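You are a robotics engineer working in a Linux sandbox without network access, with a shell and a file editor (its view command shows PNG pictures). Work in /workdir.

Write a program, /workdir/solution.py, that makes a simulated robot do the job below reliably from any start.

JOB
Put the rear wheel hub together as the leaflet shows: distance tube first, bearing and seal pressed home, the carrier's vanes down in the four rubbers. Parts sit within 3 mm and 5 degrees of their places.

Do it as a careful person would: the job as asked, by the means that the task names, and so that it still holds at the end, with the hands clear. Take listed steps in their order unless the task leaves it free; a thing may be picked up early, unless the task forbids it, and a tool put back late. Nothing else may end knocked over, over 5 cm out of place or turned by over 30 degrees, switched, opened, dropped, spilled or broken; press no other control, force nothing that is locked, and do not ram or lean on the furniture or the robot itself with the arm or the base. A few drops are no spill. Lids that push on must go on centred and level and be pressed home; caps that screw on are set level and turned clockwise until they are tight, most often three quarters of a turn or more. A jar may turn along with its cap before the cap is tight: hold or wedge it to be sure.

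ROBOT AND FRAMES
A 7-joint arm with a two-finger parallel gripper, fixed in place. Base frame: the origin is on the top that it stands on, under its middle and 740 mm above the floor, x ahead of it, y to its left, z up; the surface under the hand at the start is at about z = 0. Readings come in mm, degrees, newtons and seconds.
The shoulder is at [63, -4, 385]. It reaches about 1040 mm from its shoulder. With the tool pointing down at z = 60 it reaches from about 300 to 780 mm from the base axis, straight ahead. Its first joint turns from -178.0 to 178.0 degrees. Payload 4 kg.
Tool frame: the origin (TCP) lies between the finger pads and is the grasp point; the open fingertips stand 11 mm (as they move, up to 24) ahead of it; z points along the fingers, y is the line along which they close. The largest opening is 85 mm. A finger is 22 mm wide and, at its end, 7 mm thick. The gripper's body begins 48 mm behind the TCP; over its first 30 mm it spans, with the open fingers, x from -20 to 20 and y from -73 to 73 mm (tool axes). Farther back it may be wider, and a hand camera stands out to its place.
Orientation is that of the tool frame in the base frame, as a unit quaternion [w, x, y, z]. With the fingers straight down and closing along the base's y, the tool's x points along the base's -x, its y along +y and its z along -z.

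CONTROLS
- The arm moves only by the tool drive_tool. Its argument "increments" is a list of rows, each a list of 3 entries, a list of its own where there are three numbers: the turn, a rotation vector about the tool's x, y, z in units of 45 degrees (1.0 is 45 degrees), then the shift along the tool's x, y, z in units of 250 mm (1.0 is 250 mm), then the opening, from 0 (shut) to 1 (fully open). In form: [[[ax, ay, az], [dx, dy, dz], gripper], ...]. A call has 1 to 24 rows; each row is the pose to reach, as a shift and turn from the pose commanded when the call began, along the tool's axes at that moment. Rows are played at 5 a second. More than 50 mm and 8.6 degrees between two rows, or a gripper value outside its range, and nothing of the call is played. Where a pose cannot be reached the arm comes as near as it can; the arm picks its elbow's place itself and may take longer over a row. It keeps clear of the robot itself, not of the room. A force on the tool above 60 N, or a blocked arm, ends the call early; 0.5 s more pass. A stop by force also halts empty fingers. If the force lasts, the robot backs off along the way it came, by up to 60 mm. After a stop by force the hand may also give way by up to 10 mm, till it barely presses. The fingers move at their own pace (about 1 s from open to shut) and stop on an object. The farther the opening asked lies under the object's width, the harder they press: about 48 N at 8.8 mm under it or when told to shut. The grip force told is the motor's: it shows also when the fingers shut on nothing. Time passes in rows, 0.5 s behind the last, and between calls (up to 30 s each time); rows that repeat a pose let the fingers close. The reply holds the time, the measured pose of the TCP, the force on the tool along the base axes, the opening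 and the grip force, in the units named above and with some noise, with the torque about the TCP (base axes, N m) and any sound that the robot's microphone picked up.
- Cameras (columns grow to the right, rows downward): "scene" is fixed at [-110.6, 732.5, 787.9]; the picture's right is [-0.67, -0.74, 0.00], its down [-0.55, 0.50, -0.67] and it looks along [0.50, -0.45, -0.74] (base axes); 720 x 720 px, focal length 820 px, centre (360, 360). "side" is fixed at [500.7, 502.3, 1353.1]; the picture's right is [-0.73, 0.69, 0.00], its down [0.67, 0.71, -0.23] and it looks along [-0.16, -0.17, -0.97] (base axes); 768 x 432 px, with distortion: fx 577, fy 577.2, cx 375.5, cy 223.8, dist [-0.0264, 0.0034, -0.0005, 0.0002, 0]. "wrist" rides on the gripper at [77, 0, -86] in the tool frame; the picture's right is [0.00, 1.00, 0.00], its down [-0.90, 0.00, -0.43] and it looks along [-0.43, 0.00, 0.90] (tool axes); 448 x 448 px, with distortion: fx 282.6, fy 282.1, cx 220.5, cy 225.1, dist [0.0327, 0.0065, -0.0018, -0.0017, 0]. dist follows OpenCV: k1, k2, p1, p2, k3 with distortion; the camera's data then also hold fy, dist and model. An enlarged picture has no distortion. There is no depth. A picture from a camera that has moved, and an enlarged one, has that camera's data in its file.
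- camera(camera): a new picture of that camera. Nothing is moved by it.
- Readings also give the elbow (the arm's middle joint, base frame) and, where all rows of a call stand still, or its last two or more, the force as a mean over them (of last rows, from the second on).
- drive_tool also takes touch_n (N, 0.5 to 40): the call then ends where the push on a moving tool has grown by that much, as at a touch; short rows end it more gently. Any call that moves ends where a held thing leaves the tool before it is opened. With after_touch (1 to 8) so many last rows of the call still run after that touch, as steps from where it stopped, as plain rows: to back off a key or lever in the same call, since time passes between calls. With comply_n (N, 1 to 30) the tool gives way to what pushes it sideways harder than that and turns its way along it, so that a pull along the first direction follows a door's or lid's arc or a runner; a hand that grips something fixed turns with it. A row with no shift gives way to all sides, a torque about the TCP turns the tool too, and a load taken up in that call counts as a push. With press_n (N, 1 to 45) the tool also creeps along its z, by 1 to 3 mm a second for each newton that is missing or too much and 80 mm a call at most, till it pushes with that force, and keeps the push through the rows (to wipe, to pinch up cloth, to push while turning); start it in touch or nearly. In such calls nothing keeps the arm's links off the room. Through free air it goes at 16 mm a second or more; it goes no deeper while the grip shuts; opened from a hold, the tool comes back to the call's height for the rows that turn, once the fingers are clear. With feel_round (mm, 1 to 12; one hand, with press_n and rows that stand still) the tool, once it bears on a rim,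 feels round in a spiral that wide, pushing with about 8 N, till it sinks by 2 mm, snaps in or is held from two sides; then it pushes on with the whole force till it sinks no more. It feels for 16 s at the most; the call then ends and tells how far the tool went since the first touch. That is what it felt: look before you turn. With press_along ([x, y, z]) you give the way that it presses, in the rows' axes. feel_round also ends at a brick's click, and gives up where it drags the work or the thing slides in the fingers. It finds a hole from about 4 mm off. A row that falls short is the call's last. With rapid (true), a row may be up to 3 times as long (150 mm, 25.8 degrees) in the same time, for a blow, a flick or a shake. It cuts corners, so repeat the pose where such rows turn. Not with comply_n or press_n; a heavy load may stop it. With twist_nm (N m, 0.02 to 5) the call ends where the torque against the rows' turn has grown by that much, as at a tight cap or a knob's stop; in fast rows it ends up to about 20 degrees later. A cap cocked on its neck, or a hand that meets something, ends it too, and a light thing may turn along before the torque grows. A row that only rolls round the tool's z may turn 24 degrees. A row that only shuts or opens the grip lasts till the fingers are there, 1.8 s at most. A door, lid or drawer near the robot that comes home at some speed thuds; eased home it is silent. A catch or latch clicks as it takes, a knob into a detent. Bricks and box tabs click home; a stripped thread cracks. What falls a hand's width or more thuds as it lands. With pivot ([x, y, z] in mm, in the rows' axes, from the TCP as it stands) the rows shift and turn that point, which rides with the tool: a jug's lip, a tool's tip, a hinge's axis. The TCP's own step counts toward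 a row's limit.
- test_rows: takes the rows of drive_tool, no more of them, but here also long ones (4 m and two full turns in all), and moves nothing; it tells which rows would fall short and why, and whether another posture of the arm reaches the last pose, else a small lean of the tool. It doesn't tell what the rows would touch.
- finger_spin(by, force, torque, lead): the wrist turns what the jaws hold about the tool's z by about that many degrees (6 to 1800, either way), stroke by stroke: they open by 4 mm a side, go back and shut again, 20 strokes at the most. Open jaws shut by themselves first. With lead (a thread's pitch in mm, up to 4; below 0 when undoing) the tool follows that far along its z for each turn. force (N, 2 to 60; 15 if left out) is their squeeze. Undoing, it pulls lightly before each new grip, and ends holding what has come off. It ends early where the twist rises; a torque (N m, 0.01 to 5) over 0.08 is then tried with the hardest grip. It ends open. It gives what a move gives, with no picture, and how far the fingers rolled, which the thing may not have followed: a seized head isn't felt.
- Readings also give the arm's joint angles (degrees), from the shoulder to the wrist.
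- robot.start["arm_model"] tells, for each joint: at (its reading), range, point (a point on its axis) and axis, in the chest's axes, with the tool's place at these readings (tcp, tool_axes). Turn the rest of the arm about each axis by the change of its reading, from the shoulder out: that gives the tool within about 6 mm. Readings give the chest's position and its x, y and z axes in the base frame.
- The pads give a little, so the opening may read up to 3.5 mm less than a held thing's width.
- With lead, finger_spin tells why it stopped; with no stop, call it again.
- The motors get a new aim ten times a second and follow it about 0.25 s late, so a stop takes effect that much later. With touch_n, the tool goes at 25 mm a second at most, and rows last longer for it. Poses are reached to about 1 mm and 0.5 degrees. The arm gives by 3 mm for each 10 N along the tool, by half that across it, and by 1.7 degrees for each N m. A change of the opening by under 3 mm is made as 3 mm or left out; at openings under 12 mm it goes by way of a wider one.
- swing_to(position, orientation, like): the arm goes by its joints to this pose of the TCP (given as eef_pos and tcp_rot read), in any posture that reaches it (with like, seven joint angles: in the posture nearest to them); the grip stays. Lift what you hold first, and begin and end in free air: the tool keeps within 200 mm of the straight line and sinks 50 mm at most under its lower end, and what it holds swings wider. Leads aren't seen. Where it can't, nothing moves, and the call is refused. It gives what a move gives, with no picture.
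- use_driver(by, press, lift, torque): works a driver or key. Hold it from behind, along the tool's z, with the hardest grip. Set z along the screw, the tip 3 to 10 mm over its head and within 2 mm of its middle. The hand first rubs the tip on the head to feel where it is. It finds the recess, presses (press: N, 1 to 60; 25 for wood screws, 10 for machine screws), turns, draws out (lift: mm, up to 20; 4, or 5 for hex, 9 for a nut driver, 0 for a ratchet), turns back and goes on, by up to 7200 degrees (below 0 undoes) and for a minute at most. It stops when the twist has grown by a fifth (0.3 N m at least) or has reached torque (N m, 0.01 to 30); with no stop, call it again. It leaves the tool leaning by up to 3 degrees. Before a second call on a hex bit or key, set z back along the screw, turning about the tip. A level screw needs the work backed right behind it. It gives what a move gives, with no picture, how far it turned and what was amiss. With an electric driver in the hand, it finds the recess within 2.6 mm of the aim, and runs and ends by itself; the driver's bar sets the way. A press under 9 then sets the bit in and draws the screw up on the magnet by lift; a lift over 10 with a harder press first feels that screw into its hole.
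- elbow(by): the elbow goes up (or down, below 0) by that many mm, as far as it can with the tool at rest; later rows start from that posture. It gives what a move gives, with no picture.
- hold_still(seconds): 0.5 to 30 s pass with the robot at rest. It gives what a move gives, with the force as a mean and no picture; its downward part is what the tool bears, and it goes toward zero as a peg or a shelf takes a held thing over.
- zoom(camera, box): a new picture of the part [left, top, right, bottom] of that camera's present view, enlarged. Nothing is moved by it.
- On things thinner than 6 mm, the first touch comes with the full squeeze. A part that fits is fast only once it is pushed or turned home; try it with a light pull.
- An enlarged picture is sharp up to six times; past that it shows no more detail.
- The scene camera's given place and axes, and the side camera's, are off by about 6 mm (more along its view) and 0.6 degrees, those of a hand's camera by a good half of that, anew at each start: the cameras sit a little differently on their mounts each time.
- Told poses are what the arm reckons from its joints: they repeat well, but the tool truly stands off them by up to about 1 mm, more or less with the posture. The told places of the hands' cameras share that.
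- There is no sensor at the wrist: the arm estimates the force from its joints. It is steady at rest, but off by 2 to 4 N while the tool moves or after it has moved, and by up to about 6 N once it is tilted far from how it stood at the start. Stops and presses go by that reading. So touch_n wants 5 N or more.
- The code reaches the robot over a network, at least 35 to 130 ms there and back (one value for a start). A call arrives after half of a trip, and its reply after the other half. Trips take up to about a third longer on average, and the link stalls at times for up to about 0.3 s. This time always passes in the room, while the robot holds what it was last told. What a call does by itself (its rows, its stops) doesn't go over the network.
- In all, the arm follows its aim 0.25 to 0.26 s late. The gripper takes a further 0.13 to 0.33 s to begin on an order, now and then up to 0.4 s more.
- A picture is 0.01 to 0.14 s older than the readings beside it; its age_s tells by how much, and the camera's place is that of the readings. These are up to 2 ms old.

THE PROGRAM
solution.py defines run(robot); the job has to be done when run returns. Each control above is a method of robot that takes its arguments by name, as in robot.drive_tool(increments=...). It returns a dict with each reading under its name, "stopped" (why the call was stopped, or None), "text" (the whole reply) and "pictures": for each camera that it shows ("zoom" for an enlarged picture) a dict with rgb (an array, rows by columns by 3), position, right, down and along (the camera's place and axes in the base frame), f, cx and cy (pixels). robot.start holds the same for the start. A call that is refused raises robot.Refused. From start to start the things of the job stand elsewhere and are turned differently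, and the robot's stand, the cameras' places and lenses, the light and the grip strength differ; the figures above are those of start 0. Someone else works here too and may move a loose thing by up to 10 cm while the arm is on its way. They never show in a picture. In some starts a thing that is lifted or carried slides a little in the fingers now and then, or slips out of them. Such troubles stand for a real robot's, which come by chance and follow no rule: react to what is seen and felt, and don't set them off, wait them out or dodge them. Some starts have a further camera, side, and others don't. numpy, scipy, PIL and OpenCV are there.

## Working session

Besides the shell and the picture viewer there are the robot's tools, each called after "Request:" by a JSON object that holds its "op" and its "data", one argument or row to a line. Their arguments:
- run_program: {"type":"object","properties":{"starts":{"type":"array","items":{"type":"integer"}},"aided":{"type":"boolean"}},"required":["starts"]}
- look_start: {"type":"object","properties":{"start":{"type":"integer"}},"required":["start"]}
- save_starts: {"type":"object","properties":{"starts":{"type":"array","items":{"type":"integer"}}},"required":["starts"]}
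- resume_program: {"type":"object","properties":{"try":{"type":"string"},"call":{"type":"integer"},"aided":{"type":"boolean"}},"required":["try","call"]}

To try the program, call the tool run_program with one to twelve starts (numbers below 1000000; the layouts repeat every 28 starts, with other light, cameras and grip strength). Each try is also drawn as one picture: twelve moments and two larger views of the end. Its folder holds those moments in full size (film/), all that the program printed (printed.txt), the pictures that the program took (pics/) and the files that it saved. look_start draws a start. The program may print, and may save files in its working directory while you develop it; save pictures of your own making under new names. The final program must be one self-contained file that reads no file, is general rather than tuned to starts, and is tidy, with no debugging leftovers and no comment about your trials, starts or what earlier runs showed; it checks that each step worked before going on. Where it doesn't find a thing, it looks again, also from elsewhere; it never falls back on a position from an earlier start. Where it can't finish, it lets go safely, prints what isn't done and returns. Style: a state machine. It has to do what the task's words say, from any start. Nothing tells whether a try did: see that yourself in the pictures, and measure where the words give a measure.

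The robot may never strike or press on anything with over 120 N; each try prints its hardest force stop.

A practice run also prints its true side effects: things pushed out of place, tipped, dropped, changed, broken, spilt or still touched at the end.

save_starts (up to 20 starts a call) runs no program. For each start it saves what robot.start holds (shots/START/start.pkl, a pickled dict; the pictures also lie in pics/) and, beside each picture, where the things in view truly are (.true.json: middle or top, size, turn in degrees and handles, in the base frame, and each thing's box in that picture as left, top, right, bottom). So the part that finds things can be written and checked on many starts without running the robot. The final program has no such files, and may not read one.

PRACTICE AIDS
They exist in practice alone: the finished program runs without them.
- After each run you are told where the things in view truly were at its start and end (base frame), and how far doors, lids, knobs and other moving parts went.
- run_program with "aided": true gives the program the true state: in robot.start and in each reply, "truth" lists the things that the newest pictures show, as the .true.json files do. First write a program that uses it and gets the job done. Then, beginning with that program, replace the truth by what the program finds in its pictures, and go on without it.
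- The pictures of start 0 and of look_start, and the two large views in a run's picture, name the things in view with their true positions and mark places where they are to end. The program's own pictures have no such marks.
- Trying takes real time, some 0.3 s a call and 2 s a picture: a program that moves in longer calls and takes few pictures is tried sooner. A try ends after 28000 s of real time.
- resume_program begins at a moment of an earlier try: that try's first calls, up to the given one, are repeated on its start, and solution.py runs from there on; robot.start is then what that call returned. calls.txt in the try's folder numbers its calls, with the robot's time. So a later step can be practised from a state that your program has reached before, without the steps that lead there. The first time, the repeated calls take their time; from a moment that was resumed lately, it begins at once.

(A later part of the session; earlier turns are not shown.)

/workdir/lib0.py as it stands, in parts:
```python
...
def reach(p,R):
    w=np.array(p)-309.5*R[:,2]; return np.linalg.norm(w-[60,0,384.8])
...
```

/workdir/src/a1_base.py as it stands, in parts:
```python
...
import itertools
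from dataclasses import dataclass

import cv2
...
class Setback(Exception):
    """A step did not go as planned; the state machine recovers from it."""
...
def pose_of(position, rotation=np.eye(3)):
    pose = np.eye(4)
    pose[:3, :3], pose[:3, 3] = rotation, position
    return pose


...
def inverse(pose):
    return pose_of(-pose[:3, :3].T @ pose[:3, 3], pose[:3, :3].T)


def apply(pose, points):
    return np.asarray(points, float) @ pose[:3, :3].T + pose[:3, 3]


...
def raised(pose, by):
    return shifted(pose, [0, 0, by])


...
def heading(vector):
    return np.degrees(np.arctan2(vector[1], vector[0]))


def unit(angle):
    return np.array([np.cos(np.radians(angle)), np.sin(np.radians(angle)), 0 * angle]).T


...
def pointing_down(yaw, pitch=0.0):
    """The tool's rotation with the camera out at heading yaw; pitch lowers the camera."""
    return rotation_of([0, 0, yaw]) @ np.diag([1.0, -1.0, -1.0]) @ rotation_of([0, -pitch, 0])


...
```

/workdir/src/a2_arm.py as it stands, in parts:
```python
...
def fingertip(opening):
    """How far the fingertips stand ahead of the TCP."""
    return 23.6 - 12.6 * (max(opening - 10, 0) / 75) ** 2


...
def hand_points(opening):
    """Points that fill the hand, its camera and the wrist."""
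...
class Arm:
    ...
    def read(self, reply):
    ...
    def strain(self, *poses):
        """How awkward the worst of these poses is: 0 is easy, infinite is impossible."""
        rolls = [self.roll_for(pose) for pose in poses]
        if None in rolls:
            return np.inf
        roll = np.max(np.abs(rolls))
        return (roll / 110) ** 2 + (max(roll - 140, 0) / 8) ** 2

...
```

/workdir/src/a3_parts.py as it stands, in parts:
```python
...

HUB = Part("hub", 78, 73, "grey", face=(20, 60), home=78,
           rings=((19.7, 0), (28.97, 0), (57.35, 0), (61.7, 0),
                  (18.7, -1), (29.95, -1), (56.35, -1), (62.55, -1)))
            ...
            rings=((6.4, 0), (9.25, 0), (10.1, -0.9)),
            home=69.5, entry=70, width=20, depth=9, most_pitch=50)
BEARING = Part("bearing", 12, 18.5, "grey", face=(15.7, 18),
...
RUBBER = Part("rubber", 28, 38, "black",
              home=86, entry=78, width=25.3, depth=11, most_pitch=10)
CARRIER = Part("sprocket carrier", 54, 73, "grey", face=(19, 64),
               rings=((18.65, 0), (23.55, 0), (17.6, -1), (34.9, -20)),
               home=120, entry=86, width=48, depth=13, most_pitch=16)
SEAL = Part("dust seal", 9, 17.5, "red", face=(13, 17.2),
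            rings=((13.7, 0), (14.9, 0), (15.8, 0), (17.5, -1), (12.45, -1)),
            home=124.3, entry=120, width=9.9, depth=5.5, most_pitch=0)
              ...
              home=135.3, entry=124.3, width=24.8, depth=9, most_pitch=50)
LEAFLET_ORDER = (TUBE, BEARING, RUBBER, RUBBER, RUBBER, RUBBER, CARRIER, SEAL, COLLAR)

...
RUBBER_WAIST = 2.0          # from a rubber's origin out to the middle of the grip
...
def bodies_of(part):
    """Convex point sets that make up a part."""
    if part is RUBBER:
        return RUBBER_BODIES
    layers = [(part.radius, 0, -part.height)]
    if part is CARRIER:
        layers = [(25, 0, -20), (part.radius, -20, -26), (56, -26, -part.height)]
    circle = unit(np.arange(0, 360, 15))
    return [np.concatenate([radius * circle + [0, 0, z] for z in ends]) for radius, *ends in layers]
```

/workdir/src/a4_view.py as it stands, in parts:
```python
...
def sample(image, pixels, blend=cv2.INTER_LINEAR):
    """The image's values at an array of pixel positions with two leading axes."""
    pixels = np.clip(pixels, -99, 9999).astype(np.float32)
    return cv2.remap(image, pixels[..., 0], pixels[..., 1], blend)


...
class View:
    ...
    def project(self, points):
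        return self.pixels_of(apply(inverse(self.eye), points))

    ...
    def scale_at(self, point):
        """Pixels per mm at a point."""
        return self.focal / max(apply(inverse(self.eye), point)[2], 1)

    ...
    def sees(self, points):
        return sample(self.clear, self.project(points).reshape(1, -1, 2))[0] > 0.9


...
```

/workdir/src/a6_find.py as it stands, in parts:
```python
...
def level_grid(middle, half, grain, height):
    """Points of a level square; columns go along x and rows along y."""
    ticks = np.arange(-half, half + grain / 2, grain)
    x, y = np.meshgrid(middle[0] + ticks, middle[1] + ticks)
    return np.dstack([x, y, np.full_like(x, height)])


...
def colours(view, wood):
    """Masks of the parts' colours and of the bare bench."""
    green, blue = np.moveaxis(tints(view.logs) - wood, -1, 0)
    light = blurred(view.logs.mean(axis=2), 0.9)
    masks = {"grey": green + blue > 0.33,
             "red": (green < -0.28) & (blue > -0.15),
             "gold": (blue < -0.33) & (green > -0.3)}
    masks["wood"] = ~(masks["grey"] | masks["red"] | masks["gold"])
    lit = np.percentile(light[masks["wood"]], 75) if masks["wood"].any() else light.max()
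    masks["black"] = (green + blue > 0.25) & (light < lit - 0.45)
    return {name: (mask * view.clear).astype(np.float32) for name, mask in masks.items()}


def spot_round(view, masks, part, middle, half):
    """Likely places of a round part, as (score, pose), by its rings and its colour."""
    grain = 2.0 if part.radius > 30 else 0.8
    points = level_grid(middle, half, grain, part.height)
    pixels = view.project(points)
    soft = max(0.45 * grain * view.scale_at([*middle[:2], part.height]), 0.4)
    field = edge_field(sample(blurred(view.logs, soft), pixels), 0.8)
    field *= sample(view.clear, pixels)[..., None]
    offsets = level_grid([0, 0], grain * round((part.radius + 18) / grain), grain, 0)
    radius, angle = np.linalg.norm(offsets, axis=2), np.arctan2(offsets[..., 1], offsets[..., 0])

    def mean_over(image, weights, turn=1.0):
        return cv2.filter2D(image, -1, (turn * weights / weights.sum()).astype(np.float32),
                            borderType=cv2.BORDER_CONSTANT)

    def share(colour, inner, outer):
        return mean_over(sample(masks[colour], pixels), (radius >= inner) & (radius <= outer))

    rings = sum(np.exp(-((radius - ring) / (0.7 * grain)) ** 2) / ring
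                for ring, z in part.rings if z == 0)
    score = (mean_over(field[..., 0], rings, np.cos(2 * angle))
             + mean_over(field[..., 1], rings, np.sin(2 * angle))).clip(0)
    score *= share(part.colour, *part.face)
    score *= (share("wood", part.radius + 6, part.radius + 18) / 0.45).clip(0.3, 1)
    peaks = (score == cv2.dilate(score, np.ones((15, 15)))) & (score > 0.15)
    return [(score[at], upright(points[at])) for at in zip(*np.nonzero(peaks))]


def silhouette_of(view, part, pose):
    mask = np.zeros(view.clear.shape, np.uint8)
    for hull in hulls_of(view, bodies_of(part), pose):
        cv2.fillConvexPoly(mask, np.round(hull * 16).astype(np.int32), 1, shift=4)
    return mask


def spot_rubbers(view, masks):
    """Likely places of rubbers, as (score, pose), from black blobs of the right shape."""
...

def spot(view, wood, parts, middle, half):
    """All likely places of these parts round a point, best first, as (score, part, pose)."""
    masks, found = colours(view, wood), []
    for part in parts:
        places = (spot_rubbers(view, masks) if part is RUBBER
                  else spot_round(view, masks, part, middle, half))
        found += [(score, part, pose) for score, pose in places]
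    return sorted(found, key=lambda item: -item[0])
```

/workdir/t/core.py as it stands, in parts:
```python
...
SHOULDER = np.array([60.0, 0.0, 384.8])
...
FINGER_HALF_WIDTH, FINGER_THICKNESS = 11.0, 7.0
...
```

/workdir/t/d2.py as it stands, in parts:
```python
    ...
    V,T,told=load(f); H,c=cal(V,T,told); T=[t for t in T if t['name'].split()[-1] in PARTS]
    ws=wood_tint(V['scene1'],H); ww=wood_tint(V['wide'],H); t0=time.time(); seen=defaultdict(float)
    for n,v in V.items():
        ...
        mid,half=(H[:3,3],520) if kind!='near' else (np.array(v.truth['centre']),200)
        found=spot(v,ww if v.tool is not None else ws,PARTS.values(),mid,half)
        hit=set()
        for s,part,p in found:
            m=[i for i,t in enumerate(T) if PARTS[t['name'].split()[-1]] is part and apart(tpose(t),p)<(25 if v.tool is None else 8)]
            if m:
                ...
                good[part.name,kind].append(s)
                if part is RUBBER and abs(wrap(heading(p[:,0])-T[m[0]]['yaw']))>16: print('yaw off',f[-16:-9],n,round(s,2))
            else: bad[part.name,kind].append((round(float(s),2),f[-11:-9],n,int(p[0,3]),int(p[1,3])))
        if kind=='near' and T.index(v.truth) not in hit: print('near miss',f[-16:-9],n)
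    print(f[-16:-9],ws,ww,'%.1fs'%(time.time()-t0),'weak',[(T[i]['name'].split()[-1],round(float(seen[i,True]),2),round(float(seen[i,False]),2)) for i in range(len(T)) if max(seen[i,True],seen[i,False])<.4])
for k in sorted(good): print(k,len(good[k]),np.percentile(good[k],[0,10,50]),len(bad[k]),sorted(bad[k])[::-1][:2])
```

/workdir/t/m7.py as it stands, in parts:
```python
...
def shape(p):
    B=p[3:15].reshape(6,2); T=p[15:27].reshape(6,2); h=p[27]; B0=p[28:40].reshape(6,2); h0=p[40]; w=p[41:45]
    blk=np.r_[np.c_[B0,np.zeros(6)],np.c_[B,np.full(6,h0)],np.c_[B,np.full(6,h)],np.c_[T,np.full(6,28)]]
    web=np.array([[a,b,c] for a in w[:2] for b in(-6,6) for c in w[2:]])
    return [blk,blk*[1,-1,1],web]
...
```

View /workdir/t/a.png

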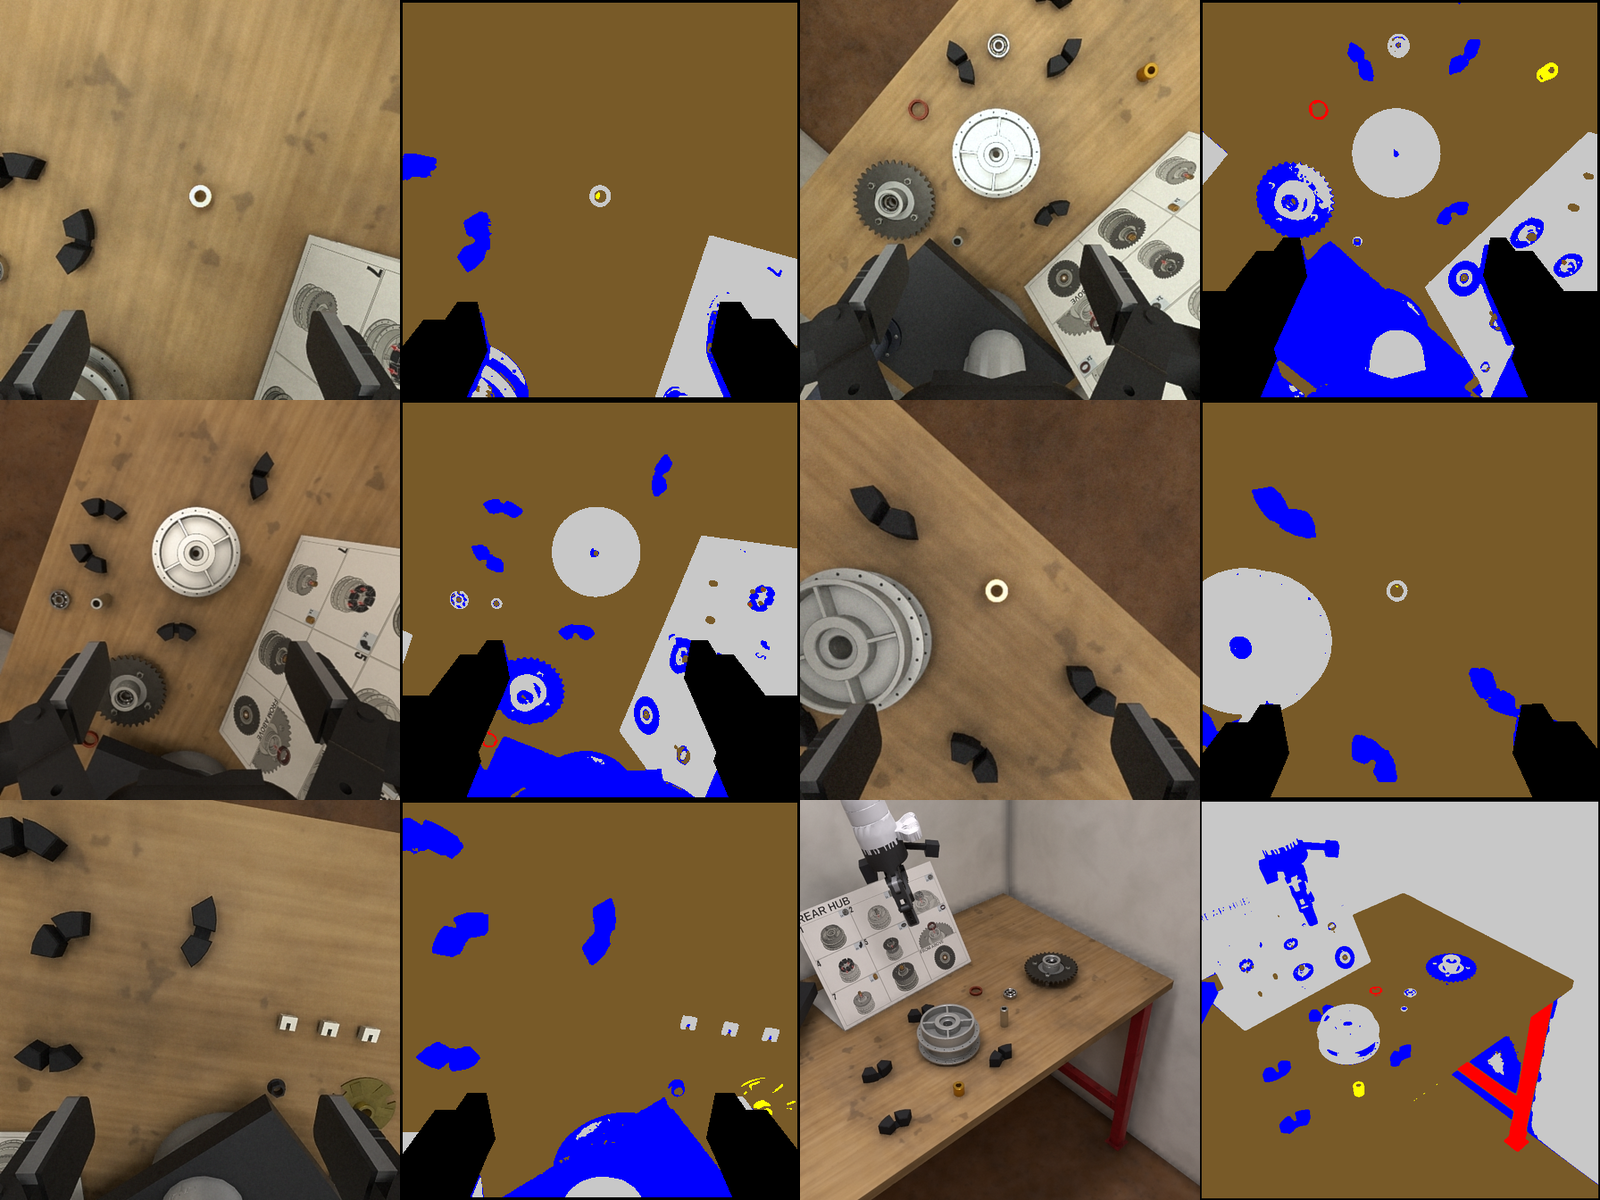

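```bash
cd /workdir/src && python3 - <<'E'
s=open('a3_parts.py').read()
s=s.replace('''"grey", face=(20, 60), home=78,''','''"grey", face=(57, 66), home=78,''')
s=s.replace("home=69.5, entry=70,","home=69.5, entry=78,")
s=s.replace('''LEAFLET_ORDER =''','''CAPPED_HUB = replace(CARRIER, name="hub with its carrier", height=CARRIER.home)
LEAFLET_ORDER =''')
s=s.replace('''    if part is CARRIER:
        layers = [(25, 0, -20), (part.radius, -20, -26), (56, -26, -part.height)]
''','''    if part is HUB:
        layers = [(63, 8, -29), (part.radius, -29, -part.height)]
    elif part.rings == CARRIER.rings:
        layers = [(25, 0, -20), (part.radius, -20, -part.height)]
''')
open('a3_parts.py','w').write(s)
s=open('a1_base.py').read().replace("import dataclass\n","import dataclass, replace\n")
open('a1_base.py','w').write(s)
s=open('a6_find.py').read()
s=s.replace('''masks["black"] = (green + blue > 0.25) & (light < lit - 0.45)''','''masks["black"] = (green + blue > 0.42) & (light < lit - 0.4)''')
s=s.replace('''"red": (green < -0.28) & (blue > -0.15),''','''"red": (green < -0.2) & (blue - green > 0.27),''')
s=s.replace('''    ticks = np.arange(-half, half + grain / 2, grain)
    x, y = np.meshgrid(middle[0] + ticks, middle[1] + ticks)
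''','''    x, y = np.meshgrid(*(at + np.arange(-side, side + grain / 2, grain)
                         for at, side in zip(middle, np.broadcast_to(half, 2))))
''').replace("Points of a level square;","Points of a level rectangle;")
s=s.replace('''    points = level_grid(middle, half, grain, part.height)
    pixels = view.project(points)
    soft = max(0.45 * grain * view.scale_at([*middle[:2], part.height]), 0.4)
''','''    points = level_grid(middle, half, 20, part.height).reshape(-1, 3)
    points = points[view.sees(points)]
    if len(points) < 4:
        return []
    middle = (points.max(axis=0) + points.min(axis=0)) / 2
    points = level_grid(middle, np.ptp(points[:, :2], axis=0) / 2 + 30, grain, part.height)
    pixels = view.project(points)
    soft = max(0.45 * grain * view.scale_at(middle), 0.4)
''')
i=s.index('def spot(view')
s=s[:i]+'''def spot(view, wood, parts, middle, half):
    """Likely places of these parts round a point, as (score, part, pose).

    What a clear find covers is ruled out for the parts after it.
    """
    masks, found = colours(view, wood), []
    free = view.clear.copy()
    for part in parts:
        places = (spot_rubbers(view, masks) if part is RUBBER
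                  else spot_round(view, masks, part, middle, half))
        for score, pose in sorted(places, key=lambda place: -place[0]):
            if (np.abs(pose[:2, 3] - middle[:2]).max() < half
                    and sample(free, view.project(pose[None, None, :3, 3]))[0, 0] > 0.5):
                found.append((score, part, pose))
                if score > 0.4:
                    free[silhouette_of(view, part, pose) > 0] = 0
    return found


'''
open('a6_find.py','w').write(s)
E
cat > a7_plan.py <<'E'
# ---------------------------------------------------------------- planning

PLATE = ((-90.0, 124.0), (-130.0, 219.0))   # the robot's base plate, which overhangs the bench
PLATE_TOP = 108.0
SAFE_HEIGHT = 300.0                         # the hand clears the leaflet with the TCP this high
CAMERA_SLANT = 25.5                         # between the wrist camera's view and the fingers


class FreeSpace:
    """The room round a point that is seen to be free: all that lies before bare bench."""

    GRAIN, LAYER, LAYERS = 3.0, 10.0, 28

    def __init__(self, views, wood, middle, half, hub, hub_top, without=None):
        self.points = level_grid(middle, half, self.GRAIN, 0)
        x, y = self.points[..., 0], self.points[..., 1]
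        on_plate = (x > PLATE[0][0]) & (x < PLATE[0][1]) & (y > PLATE[1][0]) & (y < PLATE[1][1])
        from_hub = np.hypot(x - hub[0, 3], y - hub[1, 3])
        masks = [colours(view, wood)["wood"] for view in views]
        if without:
            for view, mask in zip(views, masks):
                size = int(7 * view.scale_at(without[1][:3, 3])) | 1
                mask[cv2.dilate(silhouette_of(view, *without), np.ones((size, size))) > 0] = 1
        free, gaps = np.zeros(x.shape, bool), []
        for z in self.LAYER * np.arange(self.LAYERS):
            for view, mask in zip(views, masks):
                free |= sample(mask, view.project(self.points + [0, 0, z])) > 0.5
            taken = ~free & ~on_plate & (from_hub > HUB.radius + 6)
            taken = cv2.morphologyEx(taken.astype(np.uint8), cv2.MORPH_OPEN, np.ones((2, 2))) > 0
            taken |= on_plate & (z < PLATE_TOP) | (from_hub < HUB.radius) & (z < hub_top + 5)
            inside, outside = (cv2.distanceTransform(side.astype(np.uint8), cv2.DIST_L2, 3)
                               for side in (taken, ~taken))
            gaps.append(np.minimum(outside - inside, 100) * self.GRAIN)
        self.gaps = np.array(gaps + [np.full(x.shape, 100 * self.GRAIN)])

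    def clearance(self, points):
        """Each point's level distance from what may be in the way; below 0 it is inside."""
        cells = np.round((points - self.points[0, 0]) / [self.GRAIN, self.GRAIN, self.LAYER]
                         - [0, 0, 0.5]).astype(int)
        column, row, layer = np.moveaxis(cells.clip(0, np.array(self.gaps.shape[::-1]) - 1), -1, 0)
        return self.gaps[layer, row, column]

    def crowding(self, points):
        """The cost of putting the hand's points there. High up the map errs on the safe side."""
        gaps, low = self.clearance(points), points[:, 2] < 65
        low_gap, high_gap = gaps[low].min(initial=99), gaps[~low].min(initial=99)
        return (max(12 - low_gap, 0) / 4) ** 2 + max(12 - high_gap, 0) / 7


@dataclass(frozen=True)
class Grasp:
    yaw: float
    pitch: float
    aside: float        # from the part's origin to the TCP, along the closing direction
    opening: float      # on the way in and out
    shut: float         # the opening asked to hold it
    width: float        # the opening expected then

    def tool(self, part, pose):
        """The tool's pose on a standing part."""
        rotation = pointing_down(self.yaw, self.pitch)
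        across = 0 if part is RUBBER else np.clip(0.25 * self.pitch, -5, 5)
        corner = (FINGER_HALF_WIDTH - abs(across)) * np.sin(np.radians(abs(self.pitch)))
        depth = part.depth + (corner if part is RUBBER else 0)
        depth = min(depth, part.height - 2.5 - corner)
        return pose_of(pose[:3, 3] - [0, 0, depth]
                       + rotation @ [-across, self.aside, -fingertip(self.width)], rotation)


def grasps_of(part, pose):
    """All the ways to take a standing part."""
    yaw = heading(pose[:, 0])
    for pitch in (0, 5, 10, 16, 22, 28, 35, 42, -5, -10, -16, -22, -28, -35, -42):
        if part is RUBBER:
            for side in (-1, 1):
                yield Grasp(yaw + 90 * side, pitch, RUBBER_WAIST * side, 37, 0, part.width)
            continue
        for turn in range(0, 360, 15):
            if part is not SEAL:
                yield Grasp(yaw + turn, pitch, 0, part.width + 13, 0, part.width)
            elif pitch:
                # Squashed from outside, the seal can be moved but not put in.
                yield Grasp(yaw + turn, pitch, 0, 46, 21, 21)
            else:
                for side in (-1, 1):
                    yield Grasp(yaw + turn, 0, 12.5 * side, 18, 0, part.width)


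def choose_grasp(arm, part, pose, space, further_cost):
    """The cheapest grasp by reach, room and pitch, or None if none is within reach."""
    best, least, shapes = None, np.inf, {}
    for grasp in grasps_of(part, pose):
        tool = grasp.tool(part, pose)
        cost = (abs(grasp.pitch) / 9 + 3 * (abs(grasp.pitch) > part.most_pitch)
                + arm.strain(tool, raised(tool, 30)))
        if cost < least:
            if grasp.opening not in shapes:
                shapes[grasp.opening] = hand_points(grasp.opening)
            cost += space.crowding(apply(tool, shapes[grasp.opening]))
        if cost < least:
            cost += further_cost(grasp, inverse(tool) @ pose)
        if cost < least:
            best, least = grasp, cost
    return best


def choose_placing(arm, places, held):
    """Of the poses that a held part may be put in, the easiest, as (strain, index)."""
    tools = [place @ inverse(held) for place in places]
    return min((arm.strain(tool, raised(tool, 40)), index) for index, tool in enumerate(tools))


def viewpoint(arm, target, slant, in_picture=(-10, 0, 8)):
    """A safe pose from which the wrist camera sees a point at about this slant from above."""
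    best, least = None, np.inf
    for spin, pitch, off in itertools.product((0, 35, -35, 70, -70), range(-40, 41, 5), in_picture):
        yaw, angle = heading(target - SHOULDER) + spin, CAMERA_SLANT + pitch + off
        rotation = pointing_down(yaw, pitch)
        camera = rotation @ [77, 0, -86]
        back = (SAFE_HEIGHT + camera[2] - target[2]) * np.tan(np.radians(angle))
        place = target + unit(yaw) * back - camera
        tool = pose_of([*place[:2], SAFE_HEIGHT], rotation)
        cost = ((abs(angle) - slant) / 8) ** 2 + (pitch / 30) ** 2 + (off / 15) ** 2
        if cost < least:
            cost += arm.strain(tool)
        if cost < least:
            best, least = tool, cost
    if best is None:
        raise Setback("a place is out of sight")
    return best


E
cd /workdir; sed -i 's/found=spot(v,ww if v.tool is not None else ws,PARTS.values(),mid,half)/Hs=H if v.tool is not None else HS\n        for b in bodies_of(HUB): v.hide(apply(Hs,b))\n        found=spot(v,ww if v.tool is not None else ws,[CARRIER,RUBBER,SEAL,COLLAR,BEARING,TUBE],mid,half)/; s/t0=time.time(); seen/hs=sorted(spot(V["scene1"],ws,[HUB],np.array([350,0]),800),key=lambda x:-x[0]); HS=hs[0][2]; print("hub",[round(float(h[0]),2) for h in hs[:3]],(HS-H)[:2,3],end=" "); t0=time.time(); seen/; s/if part is RUBBER and abs/if s>.4 and part is RUBBER and abs/; s/(25 if v.tool/(40 if v.tool/; s/if max(seen\[i,True\],seen\[i,False\])<.4/if max(seen[i,True],seen[i,False])<.4 and "hub" not in T[i]["name"]/' t/d2.py; time python3 t/d2.py | cut -c1-200
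```

```text
hub [0.55, 0.28, 0.23] [ 9. -7.] near miss _start0 near_collar0
_start0 [-0.26 -0.46] [-0.19 -0.38] 12.7s weak [('rubber', 0.0, 0.0), ('rubber', 0.0, 0.0), ('rubber', 0.0, 0.0), ('rubber', 0.0, 0.0)]
hub [0.6, 0.17, 0.16] [-4. -5.] _start1 [-0.18 -0.36] [-0.32 -0.41] 13.5s weak [('rubber', 0.37, 0.0), ('rubber', 0.23, 0.0), ('bearing', 0.0, 0.3)]
hub [0.61, 0.17] [-9.  8.] near miss start30 near_collar3
start30 [-0.25 -0.41] [-0.22 -0.36] 12.5s weak [('rubber', 0.2, 0.0), ('rubber', 0.26, 0.0)]
hub [0.52] [18.  4.] start31 [-0.25 -0.4 ] [-0.27 -0.4 ] 11.4s weak [('rubber', 0.39, 0.0), ('rubber', 0.0, 0.0), ('rubber', 0.0, 0.0)]
hub [0.54, 0.23, 0.16] [-4.  0.] near miss start32 near_collar0
start32 [-0.23 -0.38] [-0.22 -0.35] 12.6s weak []
hub [0.59, 0.21] [0. 4.] near miss start33 near_collar1
start33 [-0.28 -0.38] [-0.26 -0.35] 12.7s weak []
hub [0.53, 0.19] [  2. -11.] near miss start34 near_collar0
start34 [-0.24 -0.4 ] [-0.3  -0.41] 12.0s weak [('rubber', 0.36, 0.0), ('rubber', 0.38, 0.0)]
hub [0.59, 0.25, 0.17] [-4. -9.] yaw off start35 tile2 0.43
near miss start35 near_collar1
start35 [-0.25 -0.34] [-0.23 -0.35] 11.9s weak [('rubber', 0.0, 0.0), ('rubber', 0.27, 0.0), ('rubber', 0.37, 0.0)]
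hub [0.59, 0.21] [1. 7.] start36 [-0.27 -0.44] [-0.29 -0.46] 13.7s weak [('rubber', 0.08, 0.0), ('rubber', 0.18, 0.0), ('rubber', 0.13, 0.0), ('rubber', 0.35, 0.0)]
hub [0.56, 0.16] [4. 6.] near miss start37 near_collar1
start37 [-0.29 -0.43] [-0.26 -0.4 ] 12.6s weak [('rubber', 0.19, 0.0), ('rubber', 0.2, 0.0)]
hub [0.55, 0.24] [13. -3.] near miss start40 near_collar1
start40 [-0.19 -0.37] [-0.2  -0.36] 12.6s weak [('rubber', 0.39, 0.0)]
('bearing', 'near') 41 [0.24 0.61 0.84] 7 [(0.19, 't1', 'near_seal5', 742, -159), (0.19, '35', 'near_seal8', 400, 431)]
('bearing', 'scene') 20 [0.27 0.39 0.49] 81 [(0.28, '32', 'scene1', 759, -19), (0.26, '32', 'scene1', 784, 5)]
('bearing', 'tile') 19 [0.52 0.54 0.62] 33 [(0.31, '34', 'tile3', 366, 604), (0.3, '32', 'tile3', 759, -19)]
('bearing', 'wide') 10 [0.3  0.35 0.47] 7 [(0.19, 't1', 'wide', 552, 1), (0.19, 't0', 'wide', 220, -34)]
('collar', 'near') 27 [0.19 0.2  0.88] 2 [(0.24, 't1', 'near_carrier8', 620, -360), (0.17, '36', 'near_rubber1', 568, -3)]
('collar', 'scene') 22 [0.49 0.62 0.78] 0 []
('collar', 'tile') 16 [0.4  0.66 0.82] 0 []
('collar', 'wide') 9 [0.2  0.21 0.7 ] 0 []
('distance tube', 'near') 37 [0.56 0.8  0.93] 625 [(0.82, '35', 'near_collar1', 499, -35), (0.8, 't0', 'near_collar0', 577, 140)]
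('distance tube', 'scene') 22 [0.15 0.49 0.63] 677 [(0.38, 't1', 'scene1', -64, -187), (0.38, '35', 'scene', 591, 254)]
('distance tube', 'tile') 17 [0.15 0.67 0.75] 266 [(0.51, 't1', 'tile2', -63, -186), (0.33, '32', 'tile1', 712, -50)]
('distance tube', 'wide') 8 [0.57 0.72 0.81] 168 [(0.44, '31', 'wide', 314, 377), (0.36, '40', 'wide', 337, 567)]
('dust seal', 'near') 38 [0.32 0.37 0.48] 0 []
('dust seal', 'scene') 22 [0.51 0.57 0.62] 97 [(0.31, '34', 'scene', 742, 57), (0.3, '40', 'scene', 494, 609)]
('dust seal', 'tile') 18 [0.25 0.3  0.66] 55 [(0.29, '35', 'tile0', 909, 224), (0.25, '31', 'tile0', 88, 244)]
('dust seal', 'wide') 7 [0.28 0.34 0.41] 0 []
('rubber', 'near') 104 [0.05 0.11 0.26] 1 [(0.07, '32', 'near_rubber7', 459, 31)]
('rubber', 'scene') 65 [0.07 0.11 0.2 ] 14 [(0.31, '32', 'scene1', 476, 50), (0.19, '32', 'scene', 473, 48)]
('rubber', 'tile') 45 [0.09 0.18 0.44] 1 [(0.12, '30', 'tile2', 91, 247)]
('sprocket carrier', 'near') 23 [0.32 0.41 0.52] 37 [(0.43, '33', 'near_rubber8', 563, 0), (0.42, 't0', 'near_rubber1', 236, -12)]
('sprocket carrier', 'scene') 21 [0.31 0.4  0.51] 152 [(0.37, '32', 'scene1', 572, -30), (0.35, '40', 'scene1', -11, 605)]
('sprocket carrier', 'tile') 15 [0.2  0.35 0.49] 77 [(0.37, '32', 'tile3', 572, -30), (0.32, '40', 'tile3', -13, 607)]
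('sprocket carrier', 'wide') 6 [0.55 0.57 0.64] 36 [(0.42, '34', 'wide', 372, 387), (0.39, '37', 'wide', 568, -48)]
real	2m34.305s
user	2m38.606s
sys	0m2.105s
```

```bash
cd /workdir && wc -l src/*.py && cat src/a1_base.py src/a2_arm.py
```

```text
   97 src/a1_base.py
  198 src/a2_arm.py
  102 src/a3_parts.py
  100 src/a4_view.py
  117 src/a5_fit.py
  120 src/a6_find.py
  132 src/a7_plan.py
  866 total
"""Puts the rear wheel hub together: tube, bearing, rubbers, carrier, seal, collar.

Lengths are in mm, angles in degrees, forces in N. A pose is a 4 x 4 matrix in
the base frame. A part's own frame lies in the middle of its top face, z up.
"""
import itertools
from dataclasses import dataclass, replace

import cv2
import numpy as np
from scipy.spatial.transform import Rotation


class Setback(Exception):
    """A step did not go as planned; the state machine recovers from it."""


# ---------------------------------------------------------------- poses

def pose_of(position, rotation=np.eye(3)):
    pose = np.eye(4)
    pose[:3, :3], pose[:3, 3] = rotation, position
    return pose


def rotation_of(vector):
    return Rotation.from_rotvec(vector, degrees=True).as_matrix()


def vector_of(rotation):
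    return Rotation.from_matrix(rotation).as_rotvec(degrees=True)


def twist(six):
    """The pose of a shift (first three numbers) and a rotation vector."""
    return pose_of(six[:3], rotation_of(six[3:]))


def upright(position, yaw=0.0):
    return pose_of(position, rotation_of([0, 0, yaw]))


def inverse(pose):
    return pose_of(-pose[:3, :3].T @ pose[:3, 3], pose[:3, :3].T)


def apply(pose, points):
    return np.asarray(points, float) @ pose[:3, :3].T + pose[:3, 3]


def shifted(pose, shift):
    return pose_of(pose[:3, 3] + shift, pose[:3, :3])


def raised(pose, by):
    return shifted(pose, [0, 0, by])


def wrap(angle):
    return (angle + 180) % 360 - 180


def heading(vector):
    return np.degrees(np.arctan2(vector[1], vector[0]))


def unit(angle):
    return np.array([np.cos(np.radians(angle)), np.sin(np.radians(angle)), 0 * angle]).T


def apart(pose, other):
    """The level distance between two poses."""
    return np.linalg.norm(pose[:2, 3] - other[:2, 3])


def lean_of(pose):
    """How far the pose's z axis is off the vertical."""
    return np.degrees(np.arccos(min(abs(pose[2, 2]), 1.0)))


def pointing_down(yaw, pitch=0.0):
    """The tool's rotation with the camera out at heading yaw; pitch lowers the camera."""
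    return rotation_of([0, 0, yaw]) @ np.diag([1.0, -1.0, -1.0]) @ rotation_of([0, -pitch, 0])


def tilt_and_yaw(pose):
    """Splits a tool's rotation into a tilt about a level axis and a yaw."""
    axis = np.cross([0, 0, -1.0], pose[:3, 2])
    size = np.linalg.norm(axis)
    tilt = axis / max(size, 1e-12) * np.degrees(np.arctan2(size, -pose[2, 2]))
    return tilt, heading(rotation_of(-tilt) @ pose[:3, 0])


def box_corners(*sides):
    return np.array(list(itertools.product(*sides)), float)


# ---------------------------------------------------------------- arm and hand

SHOULDER = np.array([60.0, 0.0, 384.8])
UPPER_ARM, FOREARM, WRIST_TO_TCP = 420.8, 314.3, 309.5
WRIST_REACH = (268.0, 722.0)
WRIST_OFF_AXIS = 200.0
WIDEST = 85.0
FINGER_HALF_WIDTH, FINGER_THICKNESS = 11.0, 7.0


def fingertip(opening):
    """How far the fingertips stand ahead of the TCP."""
    return 23.6 - 12.6 * (max(opening - 10, 0) / 75) ** 2


def finger_boxes(opening):
    """The fingers and their links, as x, y and z ranges in the tool frame."""
    tip, inner = fingertip(opening), opening / 2
    layers = [(FINGER_HALF_WIDTH, FINGER_THICKNESS, (tip - 10, tip)),
              (FINGER_HALF_WIDTH, 14, (tip - 37, tip - 10)), (16, 30, (-50, tip - 37))]
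    return [((-half, half), (side * inner, side * (inner + thick)), span)
            for side in (-1, 1) for half, thick, span in layers]


def hand_points(opening):
    """Points that fill the hand, its camera and the wrist."""
    span = max(62, opening / 2 + 30)
    boxes = finger_boxes(opening) + [
        ((-20, 20), (-span, span), (-80, -48)), ((-38, 38), (-42, 42), (-310, -80)),
        ((62, 105), (-24, 24), (-125, -75)), ((-62, -38), (-24, 24), (-150, -90)),
        ((38, 80), (-47, 47), (-175, -145))]
    return np.concatenate([
        box_corners(*(np.linspace(a, b, int(abs(b - a) / 19) + 2) for a, b in box))
        for box in boxes])


def wrist_of(pose):
    return pose[:3, 3] - WRIST_TO_TCP * pose[:3, 2] - SHOULDER


def posture(pose):
    """The joint angles for a tool pose with the elbow up, or None if out of reach."""
    wrist = wrist_of(pose)
    reach = np.linalg.norm(wrist)
    if not WRIST_REACH[0] <= reach <= WRIST_REACH[1] or np.hypot(*wrist[:2]) < WRIST_OFF_AXIS:
        return None
    azimuth = heading(wrist)
    shoulder = np.degrees(np.arccos(wrist[2] / reach) - np.arccos(
        (reach ** 2 + UPPER_ARM ** 2 - FOREARM ** 2) / (2 * reach * UPPER_ARM)))
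    elbow = np.degrees(np.arccos(
        (reach ** 2 - UPPER_ARM ** 2 - FOREARM ** 2) / (2 * UPPER_ARM * FOREARM)))
    forearm = rotation_of([0, 0, azimuth]) @ rotation_of([0, shoulder + elbow, 0])
    hand = forearm.T @ pose[:3, :3]
    swivel = (heading(hand[:, 2]) + 90) % 180 - 90
    hand = rotation_of([0, 0, -swivel]) @ hand
    bend = np.degrees(np.arctan2(hand[0, 2], hand[2, 2]))
    roll = np.degrees(np.arctan2(hand[1, 0], -hand[1, 1]))
    return np.array([azimuth, shoulder, 0, elbow, -swivel, bend, roll])


class Arm:
    """Straight, guarded moves in the base frame."""

    def __init__(self, robot):
        self.robot = robot
        self.heard = ""
        self.read(robot.start)
        self.aim = self.pose
        self.opening = min(self.width, WIDEST)

    def read(self, reply):
        w, x, y, z = reply["tcp_rot"]
        self.pose = pose_of(reply["eef_pos"], Rotation.from_quat([x, y, z, w]).as_matrix())
        self.joints = np.array(reply["joint angles"])
        self.elbow = np.array(reply["elbow"])
        self.width, self.squeeze = reply["grip_width"], reply["grip_force"]
        self.push = reply["ft_force"][2]
        self.stopped = reply.get("stopped") or ""
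        self.heard += reply.get("text", "").partition("heard:")[2]

    @property
    def flipped(self):
        """Whether the wrist has turned over, which shifts the last joint by half a turn."""
        return abs(self.joints[4]) > 90

    def roll_for(self, pose):
        """The last joint's angle at a pose, or None if the arm cannot take the pose."""
        joints = posture(pose)
        if joints is None or abs(joints[5]) > 110:
            return None
        return wrap(joints[6] + 180 * self.flipped)

    def strain(self, *poses):
        """How awkward the worst of these poses is: 0 is easy, infinite is impossible."""
        rolls = [self.roll_for(pose) for pose in poses]
        if None in rolls:
            return np.inf
        roll = np.max(np.abs(rolls))
        return (roll / 110) ** 2 + (max(roll - 140, 0) / 8) ** 2

    def drive(self, path, **options):
        """Plays poses as rows; tells whether all of them were played."""
        for first in range(0, len(path), 24):
            chunk = path[first:first + 24]
            steps = [inverse(self.aim) @ pose for pose in chunk]
            rows = [[(vector_of(step[:3, :3]) / 45).tolist(), (step[:3, 3] / 250).tolist(),
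                     self.opening / WIDEST] for step in steps]
            self.read(self.robot.drive_tool(increments=rows, **options))
            self.aim = chunk[-1]
            miss = inverse(self.aim) @ self.pose
            off = np.linalg.norm(miss[:3, 3]) > 4 or np.linalg.norm(vector_of(miss[:3, :3])) > 3
            if self.stopped or off:
                self.aim = self.pose
                return False
        return True

    def path_to(self, goal, step):
        """A straight path, turning the way that keeps the last joint within its range."""
        (tilt, yaw), (end_tilt, end_yaw) = tilt_and_yaw(self.aim), tilt_and_yaw(goal)
        turn = wrap(end_yaw - yaw)
        roll, end_roll = self.roll_for(self.aim), self.roll_for(goal)
        if abs(turn) > 10 and end_roll is not None:
            roll = self.joints[6] + (0 if roll is None else wrap(roll - self.joints[6]))
            likely = end_roll - roll + wrap(heading(wrist_of(goal)) - heading(wrist_of(self.aim)))
            turn = likely + wrap(turn - likely)
        shift = goal[:3, 3] - self.aim[:3, 3]
        count = int(max(np.linalg.norm(shift) / step,
                        (abs(turn) + np.linalg.norm(end_tilt - tilt)) / 8)) + 1
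        path = [pose_of(self.aim[:3, 3] + part * shift,
                        rotation_of(tilt + part * (end_tilt - tilt))
                        @ pointing_down(yaw + part * turn))
                for part in np.linspace(0, 1, count + 1)[1:]]
        return [self.within_reach(pose) for pose in path[:-1]] + [goal, goal]

    @staticmethod
    def within_reach(pose):
        """Moves a waypoint level, so that the wrist is neither too near nor too far."""
        wrist = wrist_of(pose)
        level = np.linalg.norm(wrist[:2])
        near, far = (np.sqrt(max(reach ** 2 - wrist[2] ** 2, WRIST_OFF_AXIS ** 2))
                     for reach in WRIST_REACH)
        return shifted(pose, unit(heading(wrist)) * (np.clip(level, near, far) - level))

    def move(self, goal, step=35):
        """Goes to a pose through free air."""
        for _ in range(3):
            if self.drive(self.path_to(goal, step)):
                return
            if self.stopped:
                raise Setback(f"a move was {self.stopped}")
        raise Setback("the arm fell short of a pose")

    def settle(self, goal, within=0.3):
        """Goes to a nearby pose and trims out what the joints leave over."""
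        self.move(goal, step=15)
        for _ in range(4):
            shift = goal[:3, 3] - self.pose[:3, 3]
            turn = vector_of(goal[:3, :3] @ self.pose[:3, :3].T)
            if np.linalg.norm(shift[:2]) < within and np.abs(turn).max() < within:
                break
            self.drive([pose_of(self.aim[:3, 3] + 0.8 * shift,
                                rotation_of(0.8 * turn) @ self.aim[:3, :3])] * 2)

    def lower(self, height, touch=8, step=4):
        """Lowers the TCP to a height or to a touch; returns what is left of the way."""
        goal = raised(self.aim, height - self.pose[2, 3])
        self.drive(self.path_to(goal, step), touch_n=touch)
        return self.pose[2, 3] - height

    def lift(self, by, step=15):
        self.move(raised(self.aim, by + self.pose[2, 3] - self.aim[2, 3]), step)

    def grip(self, opening):
        self.opening = float(np.clip(opening, 0, WIDEST))
        for _ in range(2):
            if self.drive([self.aim] * 3):
                break

    def press(self, force, seconds=2.0):
        """Pushes straight down with a force; returns the height that the TCP comes to."""
        down = self.aim[:3, :3].T @ [0, 0, -1.0]
        self.drive([self.aim] * int(5 * seconds), press_n=force, press_along=down.tolist())
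        self.aim = raised(self.pose, -0.45 * force)
        return self.pose[2, 3]

    def elbow_up(self):
        """Brings the elbow back over the arm if it has wandered to a side."""
        if abs((self.elbow - SHOULDER) @ unit(heading(wrist_of(self.pose)) + 90)) > 110:
            self.read(self.robot.elbow(by=300))

    def turn_wrist_back(self, pose):
        """Swings by the joints into the plain posture at a pose high in free air."""
        x, y, z, w = Rotation.from_matrix(pose[:3, :3]).as_quat()
        self.read(self.robot.swing_to(position=pose[:3, 3].tolist(), orientation=[w, x, y, z],
                                      like=posture(pose).tolist()))
        self.aim = self.pose
```

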